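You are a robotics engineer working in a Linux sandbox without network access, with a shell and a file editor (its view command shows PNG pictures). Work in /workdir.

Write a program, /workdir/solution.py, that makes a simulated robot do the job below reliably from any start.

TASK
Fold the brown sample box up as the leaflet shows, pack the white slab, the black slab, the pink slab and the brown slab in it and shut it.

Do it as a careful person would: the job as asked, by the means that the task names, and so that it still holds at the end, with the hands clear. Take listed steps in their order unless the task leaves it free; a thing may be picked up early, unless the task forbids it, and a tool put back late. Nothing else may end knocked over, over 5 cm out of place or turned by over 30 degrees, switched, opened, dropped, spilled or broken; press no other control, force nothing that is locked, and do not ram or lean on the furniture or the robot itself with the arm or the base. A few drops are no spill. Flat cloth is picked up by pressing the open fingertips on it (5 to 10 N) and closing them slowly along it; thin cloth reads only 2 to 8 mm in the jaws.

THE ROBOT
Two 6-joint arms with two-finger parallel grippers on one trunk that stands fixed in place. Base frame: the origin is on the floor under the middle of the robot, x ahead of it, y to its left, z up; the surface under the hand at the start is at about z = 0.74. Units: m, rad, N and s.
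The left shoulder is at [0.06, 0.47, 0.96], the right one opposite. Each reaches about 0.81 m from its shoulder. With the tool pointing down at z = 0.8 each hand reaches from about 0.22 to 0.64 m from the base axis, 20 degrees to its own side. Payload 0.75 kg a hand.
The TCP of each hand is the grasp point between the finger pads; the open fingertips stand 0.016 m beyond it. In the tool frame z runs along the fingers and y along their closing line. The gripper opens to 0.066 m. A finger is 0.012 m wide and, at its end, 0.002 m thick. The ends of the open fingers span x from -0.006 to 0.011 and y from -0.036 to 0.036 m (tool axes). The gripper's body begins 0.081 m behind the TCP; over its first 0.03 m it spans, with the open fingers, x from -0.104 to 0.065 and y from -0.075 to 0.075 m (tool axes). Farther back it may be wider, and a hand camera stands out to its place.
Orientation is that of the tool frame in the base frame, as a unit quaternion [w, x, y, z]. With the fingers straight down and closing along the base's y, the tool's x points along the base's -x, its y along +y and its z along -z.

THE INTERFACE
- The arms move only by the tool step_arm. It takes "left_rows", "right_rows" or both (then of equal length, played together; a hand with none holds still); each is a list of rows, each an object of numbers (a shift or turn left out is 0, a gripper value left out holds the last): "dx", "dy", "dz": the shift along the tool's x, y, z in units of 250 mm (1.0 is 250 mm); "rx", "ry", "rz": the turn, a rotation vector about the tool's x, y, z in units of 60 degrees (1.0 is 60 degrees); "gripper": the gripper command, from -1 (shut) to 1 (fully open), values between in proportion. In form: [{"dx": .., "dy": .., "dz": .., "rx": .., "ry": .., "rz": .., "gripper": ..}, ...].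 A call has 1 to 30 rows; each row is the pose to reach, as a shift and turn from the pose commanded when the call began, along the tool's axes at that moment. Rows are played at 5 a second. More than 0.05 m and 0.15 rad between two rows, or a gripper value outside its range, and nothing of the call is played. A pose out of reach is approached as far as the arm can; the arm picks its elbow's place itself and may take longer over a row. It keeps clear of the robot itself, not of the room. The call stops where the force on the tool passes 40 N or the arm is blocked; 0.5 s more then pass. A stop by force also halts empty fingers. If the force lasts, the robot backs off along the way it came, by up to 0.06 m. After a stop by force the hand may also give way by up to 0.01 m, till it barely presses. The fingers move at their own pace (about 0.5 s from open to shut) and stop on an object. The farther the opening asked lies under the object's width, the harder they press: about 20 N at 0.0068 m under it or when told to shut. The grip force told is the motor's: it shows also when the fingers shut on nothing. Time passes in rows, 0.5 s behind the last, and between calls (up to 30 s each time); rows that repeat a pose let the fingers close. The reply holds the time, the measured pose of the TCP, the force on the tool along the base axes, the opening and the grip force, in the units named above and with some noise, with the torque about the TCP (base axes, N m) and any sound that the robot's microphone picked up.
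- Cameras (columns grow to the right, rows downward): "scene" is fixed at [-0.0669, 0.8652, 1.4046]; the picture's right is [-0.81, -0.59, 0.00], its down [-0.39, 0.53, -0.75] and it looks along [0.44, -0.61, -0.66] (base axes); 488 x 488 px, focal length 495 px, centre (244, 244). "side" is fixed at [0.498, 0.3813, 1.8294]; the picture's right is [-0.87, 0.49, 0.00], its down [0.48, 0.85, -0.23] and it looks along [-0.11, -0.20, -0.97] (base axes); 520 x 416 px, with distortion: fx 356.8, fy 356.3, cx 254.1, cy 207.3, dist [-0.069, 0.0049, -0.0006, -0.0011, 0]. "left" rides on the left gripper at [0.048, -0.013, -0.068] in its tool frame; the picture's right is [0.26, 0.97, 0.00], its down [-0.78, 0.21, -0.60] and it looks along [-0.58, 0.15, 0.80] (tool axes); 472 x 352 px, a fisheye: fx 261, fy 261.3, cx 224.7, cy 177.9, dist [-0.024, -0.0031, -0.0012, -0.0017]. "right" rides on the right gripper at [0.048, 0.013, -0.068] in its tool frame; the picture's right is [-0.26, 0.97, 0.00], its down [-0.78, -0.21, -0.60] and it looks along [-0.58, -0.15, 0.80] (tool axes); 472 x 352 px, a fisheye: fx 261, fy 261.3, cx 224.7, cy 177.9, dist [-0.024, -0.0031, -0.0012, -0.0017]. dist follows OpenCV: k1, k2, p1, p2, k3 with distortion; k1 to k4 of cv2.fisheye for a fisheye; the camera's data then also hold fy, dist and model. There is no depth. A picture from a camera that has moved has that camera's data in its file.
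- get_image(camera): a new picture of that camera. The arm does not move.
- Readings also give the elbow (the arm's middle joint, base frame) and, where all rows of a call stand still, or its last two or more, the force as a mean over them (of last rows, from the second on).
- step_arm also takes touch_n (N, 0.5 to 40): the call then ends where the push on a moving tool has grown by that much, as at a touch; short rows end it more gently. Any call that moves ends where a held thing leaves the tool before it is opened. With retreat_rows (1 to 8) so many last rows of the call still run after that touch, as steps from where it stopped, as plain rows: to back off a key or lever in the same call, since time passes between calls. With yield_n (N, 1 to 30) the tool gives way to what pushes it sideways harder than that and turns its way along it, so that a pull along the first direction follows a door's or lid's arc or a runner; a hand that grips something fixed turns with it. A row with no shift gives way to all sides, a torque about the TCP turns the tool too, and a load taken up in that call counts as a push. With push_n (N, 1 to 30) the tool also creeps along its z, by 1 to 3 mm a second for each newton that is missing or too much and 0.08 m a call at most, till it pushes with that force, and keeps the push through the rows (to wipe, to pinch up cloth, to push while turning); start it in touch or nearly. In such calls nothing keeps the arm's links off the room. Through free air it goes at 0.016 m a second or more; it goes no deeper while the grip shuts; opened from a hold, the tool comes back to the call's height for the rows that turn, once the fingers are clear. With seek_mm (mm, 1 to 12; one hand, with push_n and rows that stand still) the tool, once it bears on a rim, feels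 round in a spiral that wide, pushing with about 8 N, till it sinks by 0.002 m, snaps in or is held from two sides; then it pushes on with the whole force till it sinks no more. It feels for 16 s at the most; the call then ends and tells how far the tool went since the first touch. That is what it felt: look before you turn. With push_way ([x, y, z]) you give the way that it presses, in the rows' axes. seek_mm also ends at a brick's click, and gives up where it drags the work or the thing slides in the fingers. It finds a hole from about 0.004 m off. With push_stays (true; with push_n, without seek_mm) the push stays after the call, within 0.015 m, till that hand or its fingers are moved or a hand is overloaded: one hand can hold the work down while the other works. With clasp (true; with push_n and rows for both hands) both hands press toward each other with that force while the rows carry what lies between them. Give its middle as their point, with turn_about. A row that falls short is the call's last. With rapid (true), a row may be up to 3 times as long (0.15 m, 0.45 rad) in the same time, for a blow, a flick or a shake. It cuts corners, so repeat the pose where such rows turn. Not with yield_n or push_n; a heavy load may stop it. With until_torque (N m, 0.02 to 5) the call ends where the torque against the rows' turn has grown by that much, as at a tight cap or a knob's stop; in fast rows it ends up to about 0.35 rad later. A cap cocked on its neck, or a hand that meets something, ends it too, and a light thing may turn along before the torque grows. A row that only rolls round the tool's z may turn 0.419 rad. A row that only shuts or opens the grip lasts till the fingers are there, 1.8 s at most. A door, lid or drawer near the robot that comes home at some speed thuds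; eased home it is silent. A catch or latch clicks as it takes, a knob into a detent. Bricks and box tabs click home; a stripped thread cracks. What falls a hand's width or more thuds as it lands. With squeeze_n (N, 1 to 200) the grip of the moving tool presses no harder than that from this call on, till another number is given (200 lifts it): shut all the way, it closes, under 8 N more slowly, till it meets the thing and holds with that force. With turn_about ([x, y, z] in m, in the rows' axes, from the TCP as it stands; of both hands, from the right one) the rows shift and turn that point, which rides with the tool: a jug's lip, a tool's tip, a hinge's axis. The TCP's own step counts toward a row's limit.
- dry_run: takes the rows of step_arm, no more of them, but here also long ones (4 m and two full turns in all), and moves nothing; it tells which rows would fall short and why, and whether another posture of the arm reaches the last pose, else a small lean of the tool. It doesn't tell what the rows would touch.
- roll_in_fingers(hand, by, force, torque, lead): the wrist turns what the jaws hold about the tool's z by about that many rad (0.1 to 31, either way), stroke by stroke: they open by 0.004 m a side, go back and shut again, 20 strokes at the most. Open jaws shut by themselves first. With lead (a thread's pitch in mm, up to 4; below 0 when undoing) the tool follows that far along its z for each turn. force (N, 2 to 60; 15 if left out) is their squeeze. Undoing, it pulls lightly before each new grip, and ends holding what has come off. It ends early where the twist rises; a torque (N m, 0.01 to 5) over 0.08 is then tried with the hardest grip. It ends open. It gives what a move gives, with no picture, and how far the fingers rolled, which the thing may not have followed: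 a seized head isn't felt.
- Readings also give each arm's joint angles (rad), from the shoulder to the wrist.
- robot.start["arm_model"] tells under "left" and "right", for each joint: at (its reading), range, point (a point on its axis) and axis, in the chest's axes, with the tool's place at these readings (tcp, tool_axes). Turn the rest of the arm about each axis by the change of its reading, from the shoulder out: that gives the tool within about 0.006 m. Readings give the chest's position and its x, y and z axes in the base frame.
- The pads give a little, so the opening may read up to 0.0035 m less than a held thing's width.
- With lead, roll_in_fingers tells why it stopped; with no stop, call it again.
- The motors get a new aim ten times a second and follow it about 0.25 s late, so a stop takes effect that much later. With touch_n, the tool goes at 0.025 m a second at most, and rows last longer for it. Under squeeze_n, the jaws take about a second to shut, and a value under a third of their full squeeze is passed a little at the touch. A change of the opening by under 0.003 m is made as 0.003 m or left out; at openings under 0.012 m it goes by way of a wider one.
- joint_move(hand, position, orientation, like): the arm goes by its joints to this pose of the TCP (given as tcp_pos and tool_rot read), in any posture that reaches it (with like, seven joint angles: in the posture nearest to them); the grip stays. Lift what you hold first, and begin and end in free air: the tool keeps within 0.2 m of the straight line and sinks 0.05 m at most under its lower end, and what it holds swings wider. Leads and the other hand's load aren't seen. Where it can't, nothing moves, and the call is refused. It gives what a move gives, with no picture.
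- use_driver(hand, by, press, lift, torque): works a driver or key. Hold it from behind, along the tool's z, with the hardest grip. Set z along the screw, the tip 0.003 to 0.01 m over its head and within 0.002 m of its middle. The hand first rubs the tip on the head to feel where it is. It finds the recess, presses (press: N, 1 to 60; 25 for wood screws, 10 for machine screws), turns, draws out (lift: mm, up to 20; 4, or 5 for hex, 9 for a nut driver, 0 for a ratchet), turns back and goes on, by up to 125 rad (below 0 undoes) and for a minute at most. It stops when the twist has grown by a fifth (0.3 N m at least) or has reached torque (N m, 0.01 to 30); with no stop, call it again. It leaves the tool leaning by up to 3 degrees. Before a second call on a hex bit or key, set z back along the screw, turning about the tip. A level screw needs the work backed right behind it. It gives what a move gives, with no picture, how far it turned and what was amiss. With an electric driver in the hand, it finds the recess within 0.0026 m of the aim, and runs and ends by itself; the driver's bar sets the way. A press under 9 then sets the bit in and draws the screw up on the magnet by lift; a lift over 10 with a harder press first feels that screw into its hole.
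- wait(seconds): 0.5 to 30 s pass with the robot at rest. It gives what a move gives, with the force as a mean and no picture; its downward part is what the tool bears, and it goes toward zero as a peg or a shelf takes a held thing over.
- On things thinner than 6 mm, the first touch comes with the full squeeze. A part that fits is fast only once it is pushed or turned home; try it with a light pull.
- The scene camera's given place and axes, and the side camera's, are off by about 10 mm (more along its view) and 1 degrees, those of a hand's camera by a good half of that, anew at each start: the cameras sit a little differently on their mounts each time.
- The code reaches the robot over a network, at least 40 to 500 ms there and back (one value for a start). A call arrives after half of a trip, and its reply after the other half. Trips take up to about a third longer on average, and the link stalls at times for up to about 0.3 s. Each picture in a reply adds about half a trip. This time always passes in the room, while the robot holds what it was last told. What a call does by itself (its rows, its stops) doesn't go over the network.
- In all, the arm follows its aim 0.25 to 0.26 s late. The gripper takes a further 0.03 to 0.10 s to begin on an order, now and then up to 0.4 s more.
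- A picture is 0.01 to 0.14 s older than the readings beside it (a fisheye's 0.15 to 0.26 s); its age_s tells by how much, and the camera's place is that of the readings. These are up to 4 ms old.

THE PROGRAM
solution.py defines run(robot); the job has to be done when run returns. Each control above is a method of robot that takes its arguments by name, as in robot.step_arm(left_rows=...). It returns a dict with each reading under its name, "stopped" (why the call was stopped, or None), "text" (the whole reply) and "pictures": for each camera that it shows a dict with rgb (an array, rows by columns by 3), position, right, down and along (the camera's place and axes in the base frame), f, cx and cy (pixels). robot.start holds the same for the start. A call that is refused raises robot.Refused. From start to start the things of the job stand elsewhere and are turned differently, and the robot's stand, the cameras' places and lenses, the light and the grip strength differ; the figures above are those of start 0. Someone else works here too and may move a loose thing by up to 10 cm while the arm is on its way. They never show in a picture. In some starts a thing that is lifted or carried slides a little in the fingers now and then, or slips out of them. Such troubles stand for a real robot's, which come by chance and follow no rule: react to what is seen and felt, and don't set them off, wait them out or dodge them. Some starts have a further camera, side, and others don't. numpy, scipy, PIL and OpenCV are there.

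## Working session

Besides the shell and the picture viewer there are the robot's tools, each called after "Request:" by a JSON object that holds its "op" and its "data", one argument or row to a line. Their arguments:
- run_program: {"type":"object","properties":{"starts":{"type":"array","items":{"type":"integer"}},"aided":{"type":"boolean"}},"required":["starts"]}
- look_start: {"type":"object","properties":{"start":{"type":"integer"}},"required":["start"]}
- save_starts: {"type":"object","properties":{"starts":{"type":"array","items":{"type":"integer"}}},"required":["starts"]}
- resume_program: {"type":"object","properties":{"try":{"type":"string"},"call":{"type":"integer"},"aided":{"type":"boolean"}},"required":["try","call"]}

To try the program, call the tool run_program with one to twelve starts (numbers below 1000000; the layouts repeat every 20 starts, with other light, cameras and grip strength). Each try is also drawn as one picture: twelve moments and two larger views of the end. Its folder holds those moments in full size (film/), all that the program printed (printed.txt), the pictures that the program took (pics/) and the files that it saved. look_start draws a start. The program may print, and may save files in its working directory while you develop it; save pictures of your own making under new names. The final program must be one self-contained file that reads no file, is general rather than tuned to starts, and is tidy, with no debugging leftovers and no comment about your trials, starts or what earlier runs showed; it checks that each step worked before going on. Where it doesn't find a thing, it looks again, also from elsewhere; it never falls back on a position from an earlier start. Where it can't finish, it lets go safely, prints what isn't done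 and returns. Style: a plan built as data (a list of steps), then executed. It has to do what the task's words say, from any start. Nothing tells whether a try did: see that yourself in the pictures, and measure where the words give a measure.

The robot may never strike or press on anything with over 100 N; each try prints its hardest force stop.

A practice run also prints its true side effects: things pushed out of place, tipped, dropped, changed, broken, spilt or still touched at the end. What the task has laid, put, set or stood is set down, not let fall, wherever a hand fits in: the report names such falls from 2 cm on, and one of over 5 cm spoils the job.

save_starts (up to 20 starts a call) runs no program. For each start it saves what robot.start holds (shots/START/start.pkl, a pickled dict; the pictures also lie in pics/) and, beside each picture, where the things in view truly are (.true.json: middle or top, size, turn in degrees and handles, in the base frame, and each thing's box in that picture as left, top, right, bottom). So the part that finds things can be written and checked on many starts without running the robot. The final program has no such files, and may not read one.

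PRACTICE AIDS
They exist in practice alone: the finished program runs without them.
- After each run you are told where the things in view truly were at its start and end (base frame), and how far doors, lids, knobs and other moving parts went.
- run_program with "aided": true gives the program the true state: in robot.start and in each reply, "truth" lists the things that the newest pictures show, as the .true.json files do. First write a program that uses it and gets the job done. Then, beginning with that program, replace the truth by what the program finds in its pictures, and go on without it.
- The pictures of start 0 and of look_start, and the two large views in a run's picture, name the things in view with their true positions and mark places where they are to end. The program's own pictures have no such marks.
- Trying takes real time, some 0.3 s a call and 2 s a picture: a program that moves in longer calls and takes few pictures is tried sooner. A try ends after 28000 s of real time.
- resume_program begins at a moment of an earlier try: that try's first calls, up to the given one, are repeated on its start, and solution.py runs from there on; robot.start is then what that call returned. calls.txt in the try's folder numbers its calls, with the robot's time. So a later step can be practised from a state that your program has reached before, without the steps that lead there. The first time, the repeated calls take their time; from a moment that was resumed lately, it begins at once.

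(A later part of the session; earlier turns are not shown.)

```bash
cd /workdir/src; cat a_kin.py b_motion.py c_box.py
```

```text
"""Folds the sample box as its leaflet shows, packs the four slabs and shuts the lid.

The left hand does the folding; the right hand brings each slab within its reach. The job is a list of steps (PLAN).
Each step is a script of moves, worked out from a model of the box that is fitted to the hand camera's pictures, and
each is checked in new pictures before the next begins. Lengths are in m; the angles of creases are in degrees.
"""
import math
import re
from collections import Counter, namedtuple
from functools import partial
from itertools import product
from types import SimpleNamespace

import cv2
import numpy as np
from scipy.ndimage import gaussian_filter1d, minimum_filter1d
from scipy.optimize import least_squares
from scipy.spatial.transform import Rotation

EX, EY, EZ = np.eye(3)
NONE = np.zeros(3)
HANDS = ("left", "right")
TABLE = 0.740


class Failed(Exception):
    """A try at a step went wrong."""


# ---------------------------------------------------------------- geometry

def rot(v):
    return Rotation.from_rotvec(v).as_matrix()


def rotvec(R):
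    return Rotation.from_matrix(R).as_rotvec()


def turn(axis, degrees):
    return rot(np.asarray(axis, float) * math.radians(degrees))


def Rx(a):
    c, s = math.cos(a), math.sin(a)
    return np.array([[1, 0, 0], [0, c, -s], [0, s, c]])


def Ry(a):
    c, s = math.cos(a), math.sin(a)
    return np.array([[c, 0, s], [0, 1, 0], [-s, 0, c]])


def Rz(a):
    c, s = math.cos(a), math.sin(a)
    return np.array([[c, -s, 0], [s, c, 0], [0, 0, 1]])


def unit(v):
    return np.asarray(v, float) / np.linalg.norm(v)


def flat(xy, z=0.0):
    return np.array([xy[0], xy[1], z])


def wrapped(angle, period=2 * math.pi):
    return (angle + period / 2) % period - period / 2


# ---------------------------------------------------------------- the arms' kinematics

SHOULDER = {"left": np.array([0.06, 0.47, 0.96]), "right": np.array([0.06, -0.47, 0.96])}
SIGNS = {"left": np.array([-1, 1, 1, -1, 1, -1]), "right": np.array([1, 1, 1, 1, 1, 1])}
UPPER, FORE, HAND, CRANK = 0.3059, 0.300, 0.1997, 0.1959
LIMITS = np.array([[-3.05, 3.05], [-1.81, 1.22], [0.04, 3.10], [-3.05, 3.05], [-1.83, 2.19], [-3.05, 3.05]])


def chain(hand, q):
    """TCP place, tool axes, and the joints' points and axes; q: six angles in the right arm's signs."""
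    R1 = Rz(q[0])
    shoulder = SHOULDER[hand]
    elbow = shoulder + R1 @ Ry(q[1] + CRANK)[:, 2] * UPPER
    R3 = R1 @ Ry(q[1] + q[2])
    wrist = elbow + R3[:, 2] * FORE
    R4 = R3 @ Rz(q[3])
    R6 = R4 @ Ry(q[4]) @ Rz(q[5])
    points = np.array([shoulder, shoulder, elbow, wrist, wrist, wrist])
    axes = np.array([EZ, R1[:, 1], R1[:, 1], R3[:, 2], R4[:, 1], R6[:, 2]])
    return wrist + R6[:, 2] * HAND, R6, points, axes


def fk(hand, q):
    return chain(hand, q)[:2]


def jacobian(hand, q):
    p, _, points, axes = chain(hand, q)
    return np.vstack([np.cross(axes, p - points).T, axes.T])


def ik(hand, p, R):
    """The two elbow-up postures that give a pose, whatever the joints' ranges; none if it is too far away."""
    w = p - R[:, 2] * HAND - SHOULDER[hand]
    d = np.linalg.norm(w)
    if not 0.1 < d < UPPER + FORE - 0.002:
        return []
    q0 = math.atan2(w[1], w[0])
    lean = math.atan2(math.hypot(w[0], w[1]), w[2])
    q1 = lean - math.acos((UPPER ** 2 + d * d - FORE ** 2) / (2 * UPPER * d)) - CRANK
    q2 = math.pi - math.acos((UPPER ** 2 + FORE ** 2 - d * d) / (2 * UPPER * FORE)) + CRANK
    M = (Rz(q0) @ Ry(q1 + q2)).T @ R
    q4 = math.atan2(math.hypot(M[0, 2], M[1, 2]), M[2, 2])
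    q3, q5 = math.atan2(M[1, 2], M[0, 2]), math.atan2(M[2, 1], -M[2, 0])
    return [np.array([q0, q1, q2, q3, q4, q5]),
            np.array([q0, q1, q2, wrapped(q3 + math.pi), -q4, wrapped(q5 + math.pi)])]


def leeway(q):
    """How far the postures keep from the ends of the joints' ranges."""
    return np.minimum(q - LIMITS[:, 0], LIMITS[:, 1] - q).min()


def joints_of(reply, hand):
    return np.delete(np.array(reply[hand + "_joint angles"], float), 2) * SIGNS[hand]


def pose_of(reply, hand):
    w, x, y, z = reply[hand + "_tool_rot"]
    return np.array(reply[hand + "_tcp_pos"], float), Rotation.from_quat([x, y, z, w]).as_matrix()


# ---------------------------------------------------------------- moving

TIP, TIP_X, OPEN = 0.016, 0.0027, 0.066
SAG = np.array([0.0005, -0.019, -0.006, 0.0, 0.0, 0.0])
FRICTION = np.array([0.003, 0.0165, 0.0085, 0.0033, 0.0045, 0.0038])
STIFFNESS = np.array([80.0, 180.0, 330.0, 20.0, 50.0, 20.0])
ROW_KEYS = ("dx", "dy", "dz", "rx", "ry", "rz")
FINGERS = np.array([(TIP_X, y, TIP) for y in (-0.003, 0.003)] + list(product((-0.02, 0.025), (-0.021, 0.021), [-0.04])))
GRIPPER = np.array([(0.06, 0, -0.06)] + list(product((-0.104, 0.065), (-0.075, 0.075), (-0.081, -0.111))))
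NEAREST_X, PLATFORM_TOP, FARTHEST_X = 0.188, 0.868, 0.575

# A pose of the tool, with the jaws' gap and the force that the fingertips are to press down with.
Pose = namedtuple("Pose", "p R gap press", defaults=(0.0,))
# Poses to pass through: the longest step and turn per row, the squeeze, whether the jaws are to wait for the arm,
# and the range that the gap has to lie in afterwards.
Move = namedtuple("Move", "path step turn squeeze in_step holds", defaults=(0.025, 0.11, 200, False, None))
Row = namedtuple("Row", "q gap press side command")


def between(a, b, step, angle):
    """Poses from a to b, without a."""
    w = rotvec(b.R @ a.R.T)
    n = max(1, math.ceil(max(np.linalg.norm(b.p - a.p) / step, np.linalg.norm(w) / angle,
                             abs(b.press - a.press) / 5) - 1e-6))
    return [Pose(a.p + (b.p - a.p) * s, rot(w * s) @ a.R, a.gap + (b.gap - a.gap) * s,
                 a.press + (b.press - a.press) * s) for s in np.arange(1, n + 1) / n]


def hull(pose):
    """Points round the gripper, the two fingertips first."""
    return np.vstack([FINGERS + np.sign(FINGERS) * EY * pose.gap / 2, GRIPPER]) @ pose.R.T + pose.p


def on_platform(pose):
    """How far the gripper would reach into the robot's own platform."""
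    x, _, z = hull(pose).T
    return max(0, np.max(np.minimum(NEAREST_X - x, PLATFORM_TOP - z)))


def cramped(pose):
    """How far the gripper would reach into the table, or into where the leaflet may stand."""
    x, y, z = hull(pose).T
    return max(0, TABLE + 0.003 - z[2:].min(), np.max(np.minimum(x - FARTHEST_X - 0.35 * (z - TABLE), y + 0.03)))


class Arm:
    """One arm's aim, and the command that makes its soft joints come to rest on that aim."""

    def __init__(self, hand, reply, world):
        self.hand, self.world = hand, world
        self.read(reply)
        self.bias, self.fix = np.zeros(6), (np.eye(3), NONE)
        self.last = self.row(Row(self.q, self.gap, 0.0, np.zeros(6), None), self.q, self.gap, 0.0)

    def read(self, reply):
        self.q = joints_of(reply, self.hand)
        self.gap = reply[self.hand + "_finger_gap"]

    def pose_at(self, q, gap, press=0.0):
        """Where the tool truly is when the joints read q."""
        error = self.world.x[self.hand]
        p, R = fk(self.hand, q + error[:6])
        return Pose(self.fix[0] @ (p + error[6:]) + self.fix[1], self.fix[0] @ R, gap, press)

    @property
    def aim(self):
        return self.pose_at(*self.last[:3])

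    def postures(self, pose):
        error = self.world.x[self.hand]
        return [q - error[:6] for q in ik(self.hand, self.fix[0].T @ (pose.p - self.fix[1]) - error[6:],
                                          self.fix[0].T @ pose.R)]

    def solve(self, pose, near):
        q = min(self.postures(pose), key=lambda q: np.sum(wrapped(q - near) ** 2), default=None)
        if q is None:
            raise Failed("the %s hand cannot reach %s" % (self.hand, pose.p.round(3)))
        return near + wrapped(q - near)

    def bend(self, pose, q):
        """The joints that come nearest to the pose with the forearm's roll as it is in q."""
        q, free, weight = q.copy(), [0, 1, 2, 4, 5], np.array([100.0] * 3 + [1.0] * 3)
        for _ in range(5):
            here = self.pose_at(q, pose.gap)
            miss = np.r_[pose.p - here.p, rotvec(pose.R @ here.R.T)] * weight
            q[free] += np.linalg.lstsq(jacobian(self.hand, q)[:, free] * weight[:, None], miss, rcond=None)[0]
        return q

    def follow(self, poses, start):
        """The joints along the poses; where the wrist comes straight, it passes through instead of whirling."""
        qs = [start]
        for pose in poses:
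            qs.append(self.solve(pose, qs[-1]))
        bends = np.array(qs)[:, 4]
        if np.abs(bends).min() > 0.13 and bends[0] * bends[-1] > 0:
            return qs[1:]
        end = min(self.postures(poses[-1]), key=lambda q: abs(wrapped(q[3] - start[3])))
        roll = wrapped(end[3] - start[3]) * np.clip(abs(end[4]) / 0.1 - 1, 0, 1)
        share = np.cumsum([np.linalg.norm(a[:3] - b[:3]) + 1e-6 for a, b in zip(qs, qs[1:])])
        qs = [start]
        for pose, s in zip(poses, share / share[-1]):
            qs.append(self.bend(pose, np.r_[qs[-1][:3], start[3] + roll * s, qs[-1][4:]]))
        return qs[1:]

    def track(self, move, pose, q):
        """The poses and joints of a move's rows, spaced more closely if a joint would have to hurry."""
        def spaced(factor):
            poses = [p for a, b in zip([pose] + move.path, move.path)
                     for p in between(a, b, move.step / factor, move.turn / factor)]
            return poses, self.follow(poses, q)

        poses, qs = spaced(1)
        hurry = np.abs(np.diff([q] + qs, axis=0)).max() / 0.25
        return (poses, qs) if hurry < 1 else spaced(min(4, 2 * hurry))

    def awkwardness(self, moves, start):
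        """How badly the moves suit the arm when it begins them in this posture."""
        poses, qs = [moves[0].path[0]], [start]
        try:
            for move in moves:
                more_poses, more_qs = self.track(move, poses[-1], qs[-1])
                poses, qs = poses + more_poses, qs + more_qs
        except Failed:
            return math.inf
        qs = np.array(qs)
        if leeway(qs) < 0.03:
            return math.inf
        astray = max(np.linalg.norm(self.pose_at(q, 0).R - pose.R) for q, pose in zip(qs, poses))
        barred = max(on_platform(Pose(*fk(self.hand, q), pose.gap)) for q, pose in zip(qs, poses))
        return (2000 * barred + 100 * max(map(cramped, poses)) + 10 * astray + 5 * max(0, 0.3 - leeway(qs))
                + 2 * max(0, 0.35 - np.abs(qs[:, 4]).min()) + 5 * max(0, 0.5 - qs[:, 2].min())
                + 0.2 * np.abs(qs[:, 3]).max() + 0.1 * np.abs(qs[:, 5]).max())

    def easiest(self, scripts, easy=0.0):
        """The awkwardness, index and first posture of the first easy list of moves, or else of the easiest."""
        best = (math.inf, None, None)
        for index, moves in enumerate(scripts):
            for q in self.postures(moves[0].path[0]):
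                best = min(best, (self.awkwardness(moves, q), index, q), key=lambda option: option[0])
            if best[0] < easy:
                break
        return best

    def row(self, last, q, gap, press):
        side = np.clip(last.side + (q - last.q) / 0.002, -1, 1)
        load = jacobian(self.hand, q).T @ np.r_[-EZ, np.cross(fk(self.hand, q)[1][:, 2] * TIP, -EZ)] * press
        return Row(q, gap, press, side, fk(self.hand, q + SAG + FRICTION * side + self.bias + load / STIFFNESS))

    def rows(self, move):
        rows = [self.last]
        for pose, q in zip(*self.track(move, self.aim, self.last.q)):
            old = rows[-1]
            for count in range(max(1, math.ceil(np.abs(q - old.q).max() / 0.25)), 100):
                new = [old]
                for s in np.arange(1, count + 1) / count:
                    new.append(self.row(new[-1], *(a + (b - a) * s for a, b in zip(old, (q, pose.gap, pose.press)))))
                if all(np.linalg.norm(a.command[0] - b.command[0]) < 0.04
                       and np.linalg.norm(rotvec(a.command[1] @ b.command[1].T)) < 0.14 for a, b in zip(new, new[1:])):
                    break
            rows += new[1:]
        if move.in_step:
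            return [row._replace(gap=before.gap) for before, row in zip(rows, rows[1:] + rows[-1:])]
        return rows[1:]

    def trim(self, gain=0.8):
        """In free air: learns what is left between aim and reading."""
        self.bias = self.bias + gain * np.clip(self.last.q - self.q, -0.04, 0.04) * (np.abs(self.last.side) > 0.9)


class Body:
    """Moves the arms."""

    def __init__(self, robot, world):
        self.robot, self.reply = robot, robot.start
        self.arms = {hand: Arm(hand, robot.start, world) for hand in HANDS}

    def call(self, control, **arguments):
        try:
            self.reply = getattr(self.robot, control)(**arguments)
        except self.robot.Refused as refusal:
            raise Failed(str(refusal))
        for arm in self.arms.values():
            arm.read(self.reply)
        return self.reply

    def play(self, hand, move):
        """Makes the move; it has failed if the arm is stopped or the jaws do not hold what they should."""
        arm = self.arms[hand]
        rows, restarts = arm.rows(move), 0
        while rows:
            p0, R0 = arm.last.command
            part = [dict(zip(ROW_KEYS, np.r_[R0.T @ (p - p0) / 0.25, rotvec(R0.T @ R) / math.radians(60)].tolist()),
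                         gripper=float(np.clip(2 * gap / OPEN - 1, -1, 1))) for _, gap, _, _, (p, R) in rows[:30]]
            reply = self.call("step_arm", squeeze_n=move.squeeze, **{hand + "_rows": part})
            short = re.search(r"out of reach.*", reply["text"])
            trouble = reply["stopped"] or (short and short.group(0))
            found = re.search(r"row (\d+)", reply["stopped"] or "")
            done = min(int(found.group(1)), len(part)) if found else len(part)
            arm.last, rows = rows[done - 1], rows[done - bool(trouble):]
            if trouble:
                arm.last = arm.last._replace(q=arm.q, press=0.0, command=pose_of(reply, hand))
                restarts += 1
                if move.holds or "left the tool" not in trouble or restarts > 4:
                    raise Failed(trouble)
        if move.holds and not move.holds[0] < arm.gap < move.holds[1]:
            raise Failed("the %s hand's jaws stand at %.1f mm" % (hand, arm.gap * 1000))

    def travel(self, hand, q):
        """Goes through free air to a posture, straight in the joints."""
        arm = self.arms[hand]
        row = arm.row(arm.last, q, arm.last.gap, 0.0)
        reply = self.call("joint_move", hand=hand, position=row.command[0].tolist(),
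                          orientation=np.roll(Rotation.from_matrix(row.command[1]).as_quat(), 1).tolist(),
                          like=np.insert(q * SIGNS[hand], 2, 0).tolist())
        arm.last = row
        if reply["stopped"] or np.abs(wrapped(arm.q - q)).max() > 0.3:
            arm.last = row._replace(q=arm.q, command=pose_of(reply, hand) if reply["stopped"] else row.command)
            raise Failed(reply["stopped"] or "the %s arm took another posture" % hand)


# ---------------------------------------------------------------- the blank

CARD = 0.003


def both(half):
    return half + [(-x, y) for x, y in half[::-1]]


def build_panels():
    """name: (parent, a point of its crease, the way out from the crease, outline), all in the flat blank."""
    panels = {
        "base": (None, (0, 0), (0, 1), both([(.0915, -.0965), (.0915, .0965)])),
        "front": ("base", (0, -.0965), (0, -1), both([(.0915, -.1476), (.0915, -.0965)])),
        "rim": ("front", (0, -.1476), (0, -1), both([(.088, -.1544), (.088, -.1476)])),
        "inner": ("rim", (0, -.1544), (0, -1), both([(.085, -.2035), (.0865, -.1544)])),
        "back": ("base", (0, .0965), (0, 1), both([(.088, .0965), (.088, .147)])),
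        "lid": ("back", (0, .147), (0, 1), both([(.0868, .147), (.0868, .3295)])),
        "flap": ("lid", (0, .3295), (0, 1), both([(.082, .3295), (.070, .373)])),
    }
    for mark, s in (("+", 1), ("-", -1)):
        def mine(outline, t=1):
            return [(s * x, t * y) for x, y in outline][::s * t]
        panels["side" + mark] = ("base", (s * .0915, 0), (s, 0),
                                 mine([(.0915, -.0933), (.1418, -.0933), (.1418, .0933), (.0915, .0933)]))
        for name, t in (("front ear", -1), ("back ear", 1)):
            panels[name + mark] = ("side" + mark, (s * .117, t * .0933), (0, t),
                                   mine([(.095, .0933), (.140, .0933), (.140, .135), (.130, .152), (.095, .152)], t))
        panels["wing" + mark] = ("lid", (s * .0868, .24), (s, 0),
                                 mine([(.0868, .153), (.106, .162), (.120, .178), (.130, .200), (.130, .3075),
                                       (.0868, .3245)]))
    return panels


PANELS = build_panels()
NAMES = list(PANELS)
CREASES = NAMES[1:]


def fold(place, angles):
    """For each panel (R, t) that takes a point of the flat blank's middle plane to where it is now."""
    frames = {"base": (Rz(place[2]), np.array([place[0], place[1], TABLE + CARD / 2]))}
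    for name in CREASES:
        parent, point, out, _ = PANELS[name]
        turn = Rx(angles[name] * out[1]) if out[1] else Ry(-angles[name] * out[0])
        R, t = frames[parent]
        frames[name] = (R @ turn, t + R @ (flat(point) - turn @ flat(point)))
    return frames


class Shape:
    """The box at a place (x, y, turn) with its creases at given angles. Its own Y points to the lid."""

    def __init__(self, place, angles):
        self.place, self.angles = np.array(place, float), dict(angles)
        self.frames = fold(place, {name: math.radians(angle) for name, angle in angles.items()})

    def changed(self, angles=(), place=None):
        return Shape(self.place if place is None else place, {**self.angles, **dict(angles)})

    def way(self, X, Y, Z=0.0):
        return Rz(self.place[2]) @ np.array([X, Y, Z], float)

    def point(self, X, Y, Z=0.0):
        return flat(self.place, TABLE) + self.way(X, Y, Z)

    def on(self, name, spot):
        R, t = self.frames[name]
        return R @ flat(spot) + t

    def crease(self, name):
        """A point of the crease, and the axis that folds it further."""
        parent, point, out, _ = PANELS[name]
        return self.on(parent, point), self.frames[parent][0] @ np.cross(flat(out), EZ)


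def edge_marks(spacing=0.007):
    """Points along all cuts and creases: place, direction, panel, and whether it is on a crease."""
    def on_crease(name, a, b):
        _, point, out, _ = PANELS[name]
        return all(abs(np.dot(np.subtract(c, point), out)) < 1e-4 for c in (a, b))

    marks = []
    for index, (name, (parent, _, _, outline)) in enumerate(PANELS.items()):
        for a, b in zip(outline, outline[1:] + outline[:1]):
            if any(PANELS[child][0] == name and on_crease(child, a, b) for child in CREASES):
                continue
            count = int(math.dist(a, b) / spacing)
            for i in range(count):
                marks.append((flat(a) + (flat(b) - flat(a)) * (i + 0.5) / count, unit(flat(b) - flat(a)), index,
                              parent is not None and on_crease(name, a, b)))
    return [np.array(column) for column in zip(*marks)]


MARK, MARK_ALONG, MARK_PANEL, MARK_CREASE = edge_marks()


def carry(frames, points, directions=False):
    R, t = (np.array(part)[MARK_PANEL] for part in zip(*(frames[name] for name in NAMES)))
    return np.einsum("nij,nj->ni", R, points) + (0 if directions else t)


def first_hit(frames, eye, points):
    """How far along the way from the eye to each point (1 at the point) a panel comes first."""
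    nearest = np.full(len(points), np.inf)
    for name, (R, t) in frames.items():
        start, way = (eye - t) @ R, (points - eye) @ R
        share = -start[2] / np.where(np.abs(way[:, 2]) < 1e-9, 1e-9, way[:, 2])
        spot = start[:2] + way[:, :2] * share[:, None]
        corners = np.array(PANELS[name][3])
        side, off = np.roll(corners, -1, 0) - corners, spot[:, None] - corners
        inside = np.all(side[:, 0] * off[..., 1] - side[:, 1] * off[..., 0] >= 0, axis=1) & (share > 0)
        nearest = np.where(inside, np.minimum(nearest, share), nearest)
    return nearest


# ---------------------------------------------------------------- the slabs
# A slab's place is (x, y, turn of its short side, height of its foot).

SLAB_SIZE, BOARD = np.array([0.050, 0.070, 0.020]), 0.749
# Its tints against the table's, the weights of the first two that set it apart from table and board, its bed in the box.
Slab = namedtuple("Slab", "look apart bed")
SLABS = {"white": Slab((-0.11, -0.22, 0.25, 0.03), (4.8, -7.2), (0.036, 0.043)),
         "black": Slab((-0.11, -0.25, -1.0, 0.005), (4.0, -6.0), (-0.036, 0.043)),
         "pink": Slab((0.08, -0.18, -0.03, 0.03), (3.2, -4.4), (0.036, -0.037)),
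         "brown": Slab((0.2, 0.02, -0.48, 0.005), (5.0, -3.0), (-0.036, -0.037))}
LOOK_SPREAD = (0.07, 0.11, 0.35, 0.015)


def slab_marks():
    """Points along the twelve edges, and the normals of the two faces that meet at each."""
    marks = []
    for axis, s, t in product(range(3), (-1, 1), (-1, 1)):
        along, a, b = np.roll(np.eye(3), -axis, 0)
        count = round(SLAB_SIZE[axis] / 0.006)
        for share in (np.arange(count) + 1) / (count + 1) - 0.5:
            marks.append(((along * share + (s * a + t * b + EZ) / 2) * SLAB_SIZE, (s * a, t * b)))
    return [np.array(column) for column in zip(*marks)]


SLAB_MARK, SLAB_FACES = slab_marks()


def on_slab(place, points):
    return points @ Rz(place[2]).T + flat(place, place[3])
```

```bash
cd /workdir/src; cat d_vision.py
```

```text
# ---------------------------------------------------------------- pictures

def sample(image, uv):
    flat_uv = uv.reshape(len(uv), -1, 2).astype(np.float32)
    return cv2.remap(image, flat_uv[..., 0], flat_uv[..., 1], cv2.INTER_LINEAR).reshape(uv.shape[:-1])


def tints(rgb):
    """Red over green, green over blue and brightness, as logarithms."""
    return np.log(rgb + 4) @ np.float32([[1, 0, 1 / 3], [-1, 1, 1 / 3], [0, -1, 1 / 3]])


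def normals(along, outward):
    n = np.stack([along[:, 1], -along[:, 0]], 1) / (np.linalg.norm(along, axis=1)[:, None] + 1e-9)
    return n * np.where(np.sum(n * outward, 1) < 0, -1, 1)[:, None]


class View:
    """A picture with its lens, the joint readings of its arm, and the features that tell card from wood."""

    def __init__(self, name, picture, joints=None, gap=OPEN):
        self.name, self.lens, self.joints, self.gap = name, picture, joints, gap
        u, _, vt = np.linalg.svd(np.array([picture["right"], picture["down"], picture["along"]], float).T)
        self.told = (np.array(picture["position"], float), u @ vt)
        self.wobble = np.zeros(6)
        self.rgb = cv2.GaussianBlur(picture["rgb"].astype(np.float32), (0, 0), 0.7)
        self.log = np.log(self.rgb + 4)
        self.red = self.log @ np.float32([1, -1.3, 0.3])
        self.light = self.log.mean(2)
        warmth = cv2.GaussianBlur(self.log[..., 0] - self.log[..., 2], (0, 0), 1)
        self.warm = (warmth > 0.45 * np.percentile(warmth, 75)).astype(np.float32)
        self.wood = np.median(tints(self.rgb[(self.warm > 0) & (self.light > np.percentile(self.light, 55))]), 0)

    def free(self, mount):
        """1 where the picture is not hidden by the fingers."""
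        free = np.ones(self.light.shape, np.float32)
        for s in (-1, 1) if mount else ():
            points = np.array([(TIP_X + a * (0.006 + 0.33 * d), s * (self.gap / 2 + b * (0.003 + 0.35 * d)), TIP - d)
                               for d in np.arange(-0.001, 0.075, 0.005) for a in (-1, 1) for b in (-0.1, 1)])
            cv2.fillConvexPoly(free, cv2.convexHull(self.project(mount, points).astype(np.int32)), 0)
        return cv2.erode(free, np.ones((5, 5)))

    def pixels(self, q):
        """Where points given in the camera's own axes show."""
        lens, (x, y, z) = self.lens, np.moveaxis(q, -1, 0)
        if lens.get("model") == "fisheye":
            r = np.hypot(x, y) + 1e-12
            angle = np.arctan2(r, z)
            gain = angle * np.polyval(np.r_[1, lens["dist"][:4]][::-1], np.minimum(angle, 1.3) ** 2) / r
            u, v = x * gain, y * gain
        else:
            u, v = x / np.maximum(z, 0.01), y / np.maximum(z, 0.01)
            if lens.get("dist") is not None:
                k1, k2, p1, p2, k3 = lens["dist"]
                r2 = np.minimum(u * u + v * v, 2)
                gain = 1 + r2 * (k1 + r2 * (k2 + r2 * k3))
                u, v = (u * gain + 2 * p1 * u * v + p2 * (r2 + 2 * u * u),
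                        v * gain + p1 * (r2 + 2 * v * v) + 2 * p2 * u * v)
        return np.stack([lens["f"] * u + lens["cx"], lens.get("fy", lens["f"]) * v + lens["cy"]], -1)

    def project(self, camera, points):
        return self.pixels((points - camera[0]) @ camera[1])


def finger_outline():
    """Points, directions and outward ways of the open fingers' outline, in the tool's axes."""
    rows = []
    for s in (-1, 1):
        rows += [([x, s * .033, TIP], [1, 0, 0], [0, -s, 0]) for x in (.0003, .0027, .0052)]
        for d in np.arange(.003, .036, .003):
            rows.append(([-.0021 - .31 * d, s * (.033 + .07 * d), TIP - d], [-.31, s * .07, -1], [-1, -s, 0]))
            rows.append(([.0076 + .235 * d, s * (.0356 + .325 * d), TIP - d], [.235, s * .325, -1], [1, 0, 0]))
    return [np.array(column, float) for column in zip(*rows)]


def find_mount(view):
    """The hand camera's place and axes on the tool, from the open fingers in its picture, and how well they fit."""
    (points, along, outward), (p, R) = finger_outline(), fk(view.name, view.joints)
    place, axes = told = (R.T @ (view.told[0] - p), R.T @ view.told[1])
    image = view.rgb[..., 0].copy()
    uv = view.project(told, points)
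    n = normals(view.project(told, points + along * .001) - uv, view.project(told, points + outward * .001) - uv)
    steps = np.arange(-.0165, .0166, .0015)
    shifts = np.array(np.meshgrid(steps, steps, steps * 1.3)).reshape(3, -1).T
    uv = view.project(told, points[None] - shifts[:, None])
    place = place + shifts[np.clip(sample(image, uv + 3 * n) - sample(image, uv - 3 * n), -20, 40).sum(1).argmax()]
    for reach in (5, 3, 2):
        uv, d = view.project((place, axes), points), np.arange(-reach - 4, reach + 4.1, .25)
        rise = gaussian_filter1d(sample(image, uv[:, None] + d[:, None] * n[:, None]), 3, axis=1, order=1)[:, 16:-16]
        found, weight = uv + d[16:-16][rise.argmax(1)][:, None] * n, np.clip(rise.max(1) / 2 - .3, 0, 1)
        fit = least_squares(lambda t: np.sum((view.project((t, axes), points) - found) * n, 1) * weight, place,
                            loss="soft_l1", f_scale=0.5, x_scale=0.01)
        place = fit.x
    return place, axes, float(np.mean(weight * (np.abs(fit.fun) < 1)))


OUTLINE, CREASE, STEP = range(3)
ARM_SPREAD = np.array([.035, .015, .015, .045, .035, .04, .008, .008, .005])
LENS_SPREAD = np.array([.015] * 3 + [.015] * 3)
# How far the pictures bear a model out: the weight of the evidence, and the share of its edges that are found.
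Fit = namedtuple("Fit", "score share")
WOBBLE = {True: np.array([.0012] * 3 + [.006] * 3), False: np.array([.0005] * 3 + [.0005] * 3)}


class World:
    """What is known: the errors of arms and fixed cameras, the box's place, and the angle of each crease."""

    def __init__(self):
        self.x = {"box": np.zeros(3), "left": np.zeros(9), "right": np.zeros(9), "scene": np.zeros(6),
                  "side": np.zeros(6), **{name: np.zeros(1) for name in CREASES}}
        self.mount = {}

    def learn_mount(self, views):
        places, axes, _ = zip(*sorted(map(find_mount, views), key=lambda mount: -mount[2])[:3])
        self.mount[views[0].name] = (np.median(places, 0), axes[0])

    @property
    def box(self):
        return Shape(self.x["box"], {name: math.degrees(self.x[name][0]) for name in CREASES})

    @box.setter
    def box(self, shape):
        self.x.update({name: np.radians([angle]) for name, angle in shape.angles.items()}, box=shape.place.copy())

    def frames(self, x=None):
        x = x or self.x
        return fold(x["box"], {name: float(x[name][0]) for name in CREASES})

    def camera(self, view, x=None, wobble=None):
        error = (x or self.x)[view.name]
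        if view.name in HANDS:
            p, R = fk(view.name, view.joints + error[:6])
            t, R = p + error[6:] + R @ self.mount[view.name][0], R @ self.mount[view.name][1]
        else:
            t, R = view.told[0] + error[:3], rot(error[3:]) @ view.told[1]
        wobble = view.wobble if wobble is None else wobble
        return t + wobble[:3], rot(wobble[3:]) @ R

    def edges(self, view, x=None):
        """The model's edges as the view should show them: points in the blank, pixels, and their kind."""
        frames, camera = self.frames(x), self.camera(view, x)
        middle, along = carry(frames, MARK), carry(frames, MARK_ALONG, True)
        face = carry(frames, np.tile(EZ, (len(MARK), 1)), True)
        out, sight = np.cross(along, face), middle - camera[0]
        far = np.linalg.norm(sight, axis=1)
        across = np.cross(along, sight)
        across *= (np.sign(np.sum(across * out, 1)) / np.linalg.norm(across, axis=1))[:, None]
        lift = np.where(MARK_CREASE, -np.sign(np.sum(face * sight, 1)), np.sign(np.sum(face * across, 1)))
        points = middle + face * (lift * CARD / 2)[:, None]
        seen = first_hit(frames, camera[0], middle) * far > far - 0.005
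        beyond, before = (first_hit(frames, camera[0], points + s * across * 0.005) for s in (1, -1))
        free = np.isinf(beyond) != np.isinf(before)
        across = np.where((free & np.isinf(before))[:, None], -across, across)
        bent = np.array([0] + [abs((x or self.x)[name][0]) for name in CREASES])[MARK_PANEL] > 0.35
        kind = np.where(free, OUTLINE, np.where(MARK_CREASE & ~bent, CREASE, STEP))
        slit = ~free & ~MARK_CREASE & (np.abs(np.minimum(beyond, 9) - np.minimum(before, 8)) * far < 0.012)
        uv = view.project(camera, points)
        run = view.project(camera, points + along * .003) - view.project(camera, points - along * .003)
        n = normals(run, view.project(camera, points + across * .002) - uv)
        inside = np.all((uv > 3) & (uv < np.array(view.red.shape[::-1]) - 4), axis=1)
        local = MARK + EZ * (lift * CARD / 2)[:, None]
        return SimpleNamespace(use=seen & ~slit & inside, points=points, across=across, uv=uv, run=run, n=n, kind=kind,
                               points_at=lambda x: carry(self.frames(x), local))

    def slab_edges(self, view, name):
        """The slab's outline as the view should show it."""
        camera, place = self.camera(view), self.x[name]
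        points = on_slab(place, SLAB_MARK)
        facing = np.einsum("nij,nj->ni", SLAB_FACES @ Rz(place[2]).T, camera[0] - points) > 0
        uv = view.project(camera, points)
        run = view.project(camera, on_slab(place, SLAB_MARK + 0.005 * np.cross(*SLAB_FACES.swapaxes(0, 1)))) - uv
        return SimpleNamespace(use=facing[:, 0] != facing[:, 1], uv=uv, run=run, n=normals(run, uv - uv.mean(0)),
                               kind=np.full(len(uv), OUTLINE), points_at=lambda x: on_slab(x[name], SLAB_MARK))

    def match(self, view, thing, reach):
        """Looks across each of the thing's edges, up to `reach` pixels, for the place that looks most like it."""
        edges = self.edges(view) if thing == "box" else self.slab_edges(view, thing)
        d = np.arange(-reach - 4, reach + 4.1, 0.5)
        line = edges.uv[:, None] + d[:, None] * edges.n[:, None]
        run = edges.run * np.maximum(1, 4 / (np.linalg.norm(edges.run, axis=1) + 1e-6))[:, None]

        def profile(image):
            return sum(sample(image, line + a * run[:, None]) for a in (-.6, -.3, 0, .3, .6)) / 5

        if thing == "box":
            light, kind, visible = profile(view.light), edges.kind[:, None], view.warm
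            outline = -gaussian_filter1d(profile(view.red), 3, axis=1, order=1) / 0.0035
            crease = gaussian_filter1d(light, 3, axis=1, order=2) / 0.003
            step = np.abs(gaussian_filter1d(light, 2.5, axis=1, order=1)) / 0.015
            answer = np.where(kind == OUTLINE, outline, np.where(kind == CREASE, crease, step))
        else:
            stone = np.clip(profile((tints(view.rgb) - view.wood)[..., :2] @ np.float32(SLABS[thing].apart)), 0, 1)
            answer = -gaussian_filter1d(stone, 3, axis=1, order=1) / 0.04
            visible = view.free(self.mount.get(view.name))
        clear = (minimum_filter1d(profile(visible), 15, axis=1) > 0.95) & edges.use[:, None]
        d, answer = d[8:-8], (answer * clear)[:, 8:-8]
        best = np.argmax(np.minimum(answer, 1.5 + 0.1 * answer) * np.exp(-0.5 * (d / reach) ** 2), 1)
        edges.weight = np.clip(answer[np.arange(len(best)), best] - 0.3, 0, 1) * (
            (edges.kind == OUTLINE) | (reach <= 6))
        edges.found, edges.clear = edges.uv + d[best][:, None] * edges.n, clear[:, clear.shape[1] // 2]
        edges.view, edges.hangs_on = view, [view.name, thing] + CREASES * (thing == "box")
        return edges

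    def misses(self, edges, x=None, wobble=None):
        uv = edges.view.project(self.camera(edges.view, x, wobble), edges.points_at(x or self.x))
        return np.sum((uv - edges.found) * edges.n, 1)

    def fit(self, views, priors, reaches=(12, 8, 5, 3, 2)):
        """Fits the named unknowns (name: (mean, spread)) to the edges in the views."""
        things = [name for name in priors if name in SLABS] or ["box"]
        slots = [(name, i) for name in priors for i in range(len(self.x[name]))]
        mean = np.concatenate([np.broadcast_to(m, len(self.x[name])) for name, (m, _) in priors.items()])
        firm = np.concatenate([np.broadcast_to(s, len(self.x[name])) for name, (_, s) in priors.items()]
                              + [WOBBLE[view.name in HANDS] for view in views]) ** -2.0
        for reach in reaches:
            matches = [self.match(view, thing, reach) for view in views for thing in things]
            for _ in range(2):
                H, g = np.diag(firm), firm * np.concatenate(
                    [np.concatenate([self.x[name] for name in priors]) - mean] + [view.wobble for view in views])
                for edges in matches:
                    miss = self.misses(edges)
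                    J = np.zeros((len(miss), len(firm)))
                    for j, (name, i) in enumerate(slots):
                        if name in edges.hangs_on:
                            x = dict(self.x, **{name: self.x[name] + 1e-5 * np.eye(len(self.x[name]))[i]})
                            J[:, j] = (self.misses(edges, x) - miss) / 1e-5
                    for i in range(6):
                        J[:, len(slots) + 6 * views.index(edges.view) + i] = (self.misses(
                            edges, wobble=edges.view.wobble + 1e-5 * np.eye(6)[i]) - miss) / 1e-5
                    weight = edges.weight / (1 + (miss / max(1, reach / 3)) ** 2) / max(1, reach / 4)
                    H, g = H + J.T @ (J * weight[:, None]), g + J.T @ (weight * miss)
                move = -np.linalg.solve(H, g)
                for j, (name, i) in enumerate(slots):
                    self.x[name] = self.x[name] + move[j] * np.eye(len(self.x[name]))[i]
                for k, view in enumerate(views):
                    view.wobble = view.wobble + move[len(slots) + 6 * k:][:6]
        return self.tally(matches)

    def tally(self, matches, within=1.5):
        good = sum(np.sum((edges.weight > 0.2) & (np.abs(self.misses(edges)) < within)) for edges in matches)
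        seen = sum(np.sum(edges.clear) for edges in matches)
        return Fit(good - 1.3 * (seen - good), good / max(30, seen))

    def settle(self, views, guesses, loose):
        """Finds the box's shape, starting from the guesses; the loose creases may be far from any of them."""
        def refined(shape, reaches):
            self.box = shape
            for view in views:
                view.wobble = np.zeros(6)
            priors = {name: (self.x[name].copy(), 0.15 if name in loose else 0.05 if shape.angles[name] > 5 else 0.01)
                      for name in CREASES}
            return self.fit(views, dict(priors, box=(shape.place, (0.01, 0.01, 0.05))), reaches), self.box

        def evidence(shape):
            self.box = shape
            return self.tally([self.match(view, "box", 3) for view in views], 2.5).score

        def best(results):
            return max(results, key=lambda result: result[0])

        shape = refined(best(refined(guess, (16, 10, 6, 3, 2)) for guess in guesses)[1], (3, 2))[1]
        swung = shape
        for name in loose:
            swung = max((swung.changed({name: angle}) for angle in np.arange(0, 106, 3.0)), key=evidence)
        fit, self.box = best([refined(shape, (3, 2)), refined(swung, (6, 3, 2))])
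        return fit

    def spot_slab(self, view, name, middle, span, foot=BOARD):
        """How well the best place within `span` of a point fits the slab's colour and size, and that place."""
        cell, camera = 0.002, self.camera(view)
        steps = np.arange(-span - 0.05, span + 0.05, cell)
        grid = np.dstack(np.meshgrid(middle[0] + steps, middle[1] + steps, [foot + SLAB_SIZE[2]])).astype(float)
        uv = view.project(camera, grid).astype(np.float32)
        top = cv2.remap(cv2.GaussianBlur(view.rgb, (0, 0), 1), uv[..., 0], uv[..., 1], cv2.INTER_LINEAR)
        free = sample(view.free(self.mount.get(view.name)), uv) * ((grid - camera[0]) @ camera[1][:, 2] > 0)
        tint, light = tints(cv2.GaussianBlur(top, (0, 0), 2)) - view.wood, tints(top)[..., 2]
        speckle = cv2.medianBlur(np.uint8(np.abs(light - cv2.GaussianBlur(light, (0, 0), 1.5)).clip(0, 1) * 255), 7) / 255
        look = np.dstack([tint, np.minimum(speckle, 0.03)])
        alike = np.exp(-0.5 * np.sum(((look - SLABS[name].look) / LOOK_SPREAD) ** 2, 2)) * free
        stone = np.clip(tint[..., :2] @ SLABS[name].apart, 0, 1) * free
        spots, best = np.dstack(np.meshgrid(*[np.arange(-30, 31) * cell] * 2)), (-1, None)
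        for yaw in np.radians(np.arange(0, 180, 7.5)):
            beyond = np.max(np.abs(spots @ Rz(yaw)[:2, :2]) - SLAB_SIZE[:2] / 2, 2)
            inside, ring = beyond < -0.002, (beyond > 0.004) & (beyond < 0.016)
            score = (cv2.filter2D(alike, -1, inside / inside.sum())
                     - cv2.filter2D(np.maximum(alike, stone), -1, ring / ring.sum()))[25:-25, 25:-25]
            row, column = np.unravel_index(score.argmax(), score.shape)
            if score[row, column] > best[0]:
                best = (score[row, column], np.r_[grid[row + 25, column + 25, :2], yaw, foot])
        return best

    def sweep(self, views, places, width=0.008):
        """How well the box's outline, as it is folded now, fits each of the places (x, y, turn)."""
        total, here = np.zeros(len(places)), self.x["box"]
        for view in views:
            edges, camera = self.edges(view), self.camera(view)
            pick = np.flatnonzero((edges.kind == OUTLINE) & (edges.use | (view.name not in HANDS)))[::2]
            if not len(pick):
                continue
            blur = width * view.lens["f"] / np.linalg.norm(camera[0] - [here[0], here[1], TABLE]) / 2
            warm = cv2.GaussianBlur(view.warm, (0, 0), blur)
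            red = cv2.GaussianBlur(view.red * view.warm, (0, 0), blur) / (warm + 1e-3)
            pairs = np.concatenate([edges.points[pick] + s * width * edges.across[pick] for s in (-1, 1)])
            pairs = pairs - flat(here)
            for turn in np.unique(places[:, 2]):
                rows = np.flatnonzero(places[:, 2] == turn)
                uv = view.project(camera, (pairs @ Rz(turn - here[2]).T)[None] + (places[rows] * [1, 1, 0])[:, None])
                (a, b), (wa, wb) = np.split(sample(red, uv), 2, 1), np.split(sample(warm, uv) > 0.7, 2, 1)
                total[rows] += np.sum(np.clip((a - b) / 0.03, -1, 1) * wa * wb - 0.1 * ~wa, 1)
        return total

    def search(self, views, middle, span, turn_span, step=0.008, turn_step=0.05):
        shifts = np.arange(-span, span + 1e-6, step)
        places = middle + np.array(np.meshgrid(shifts, shifts, np.arange(-turn_span, turn_span + 1e-6, turn_step))
                                   ).reshape(3, -1).T
        self.x["box"] = np.array(middle, float)
        scores = self.sweep(views, places, step)
        self.x["box"] = places[scores.argmax()]
        return scores.max()
```

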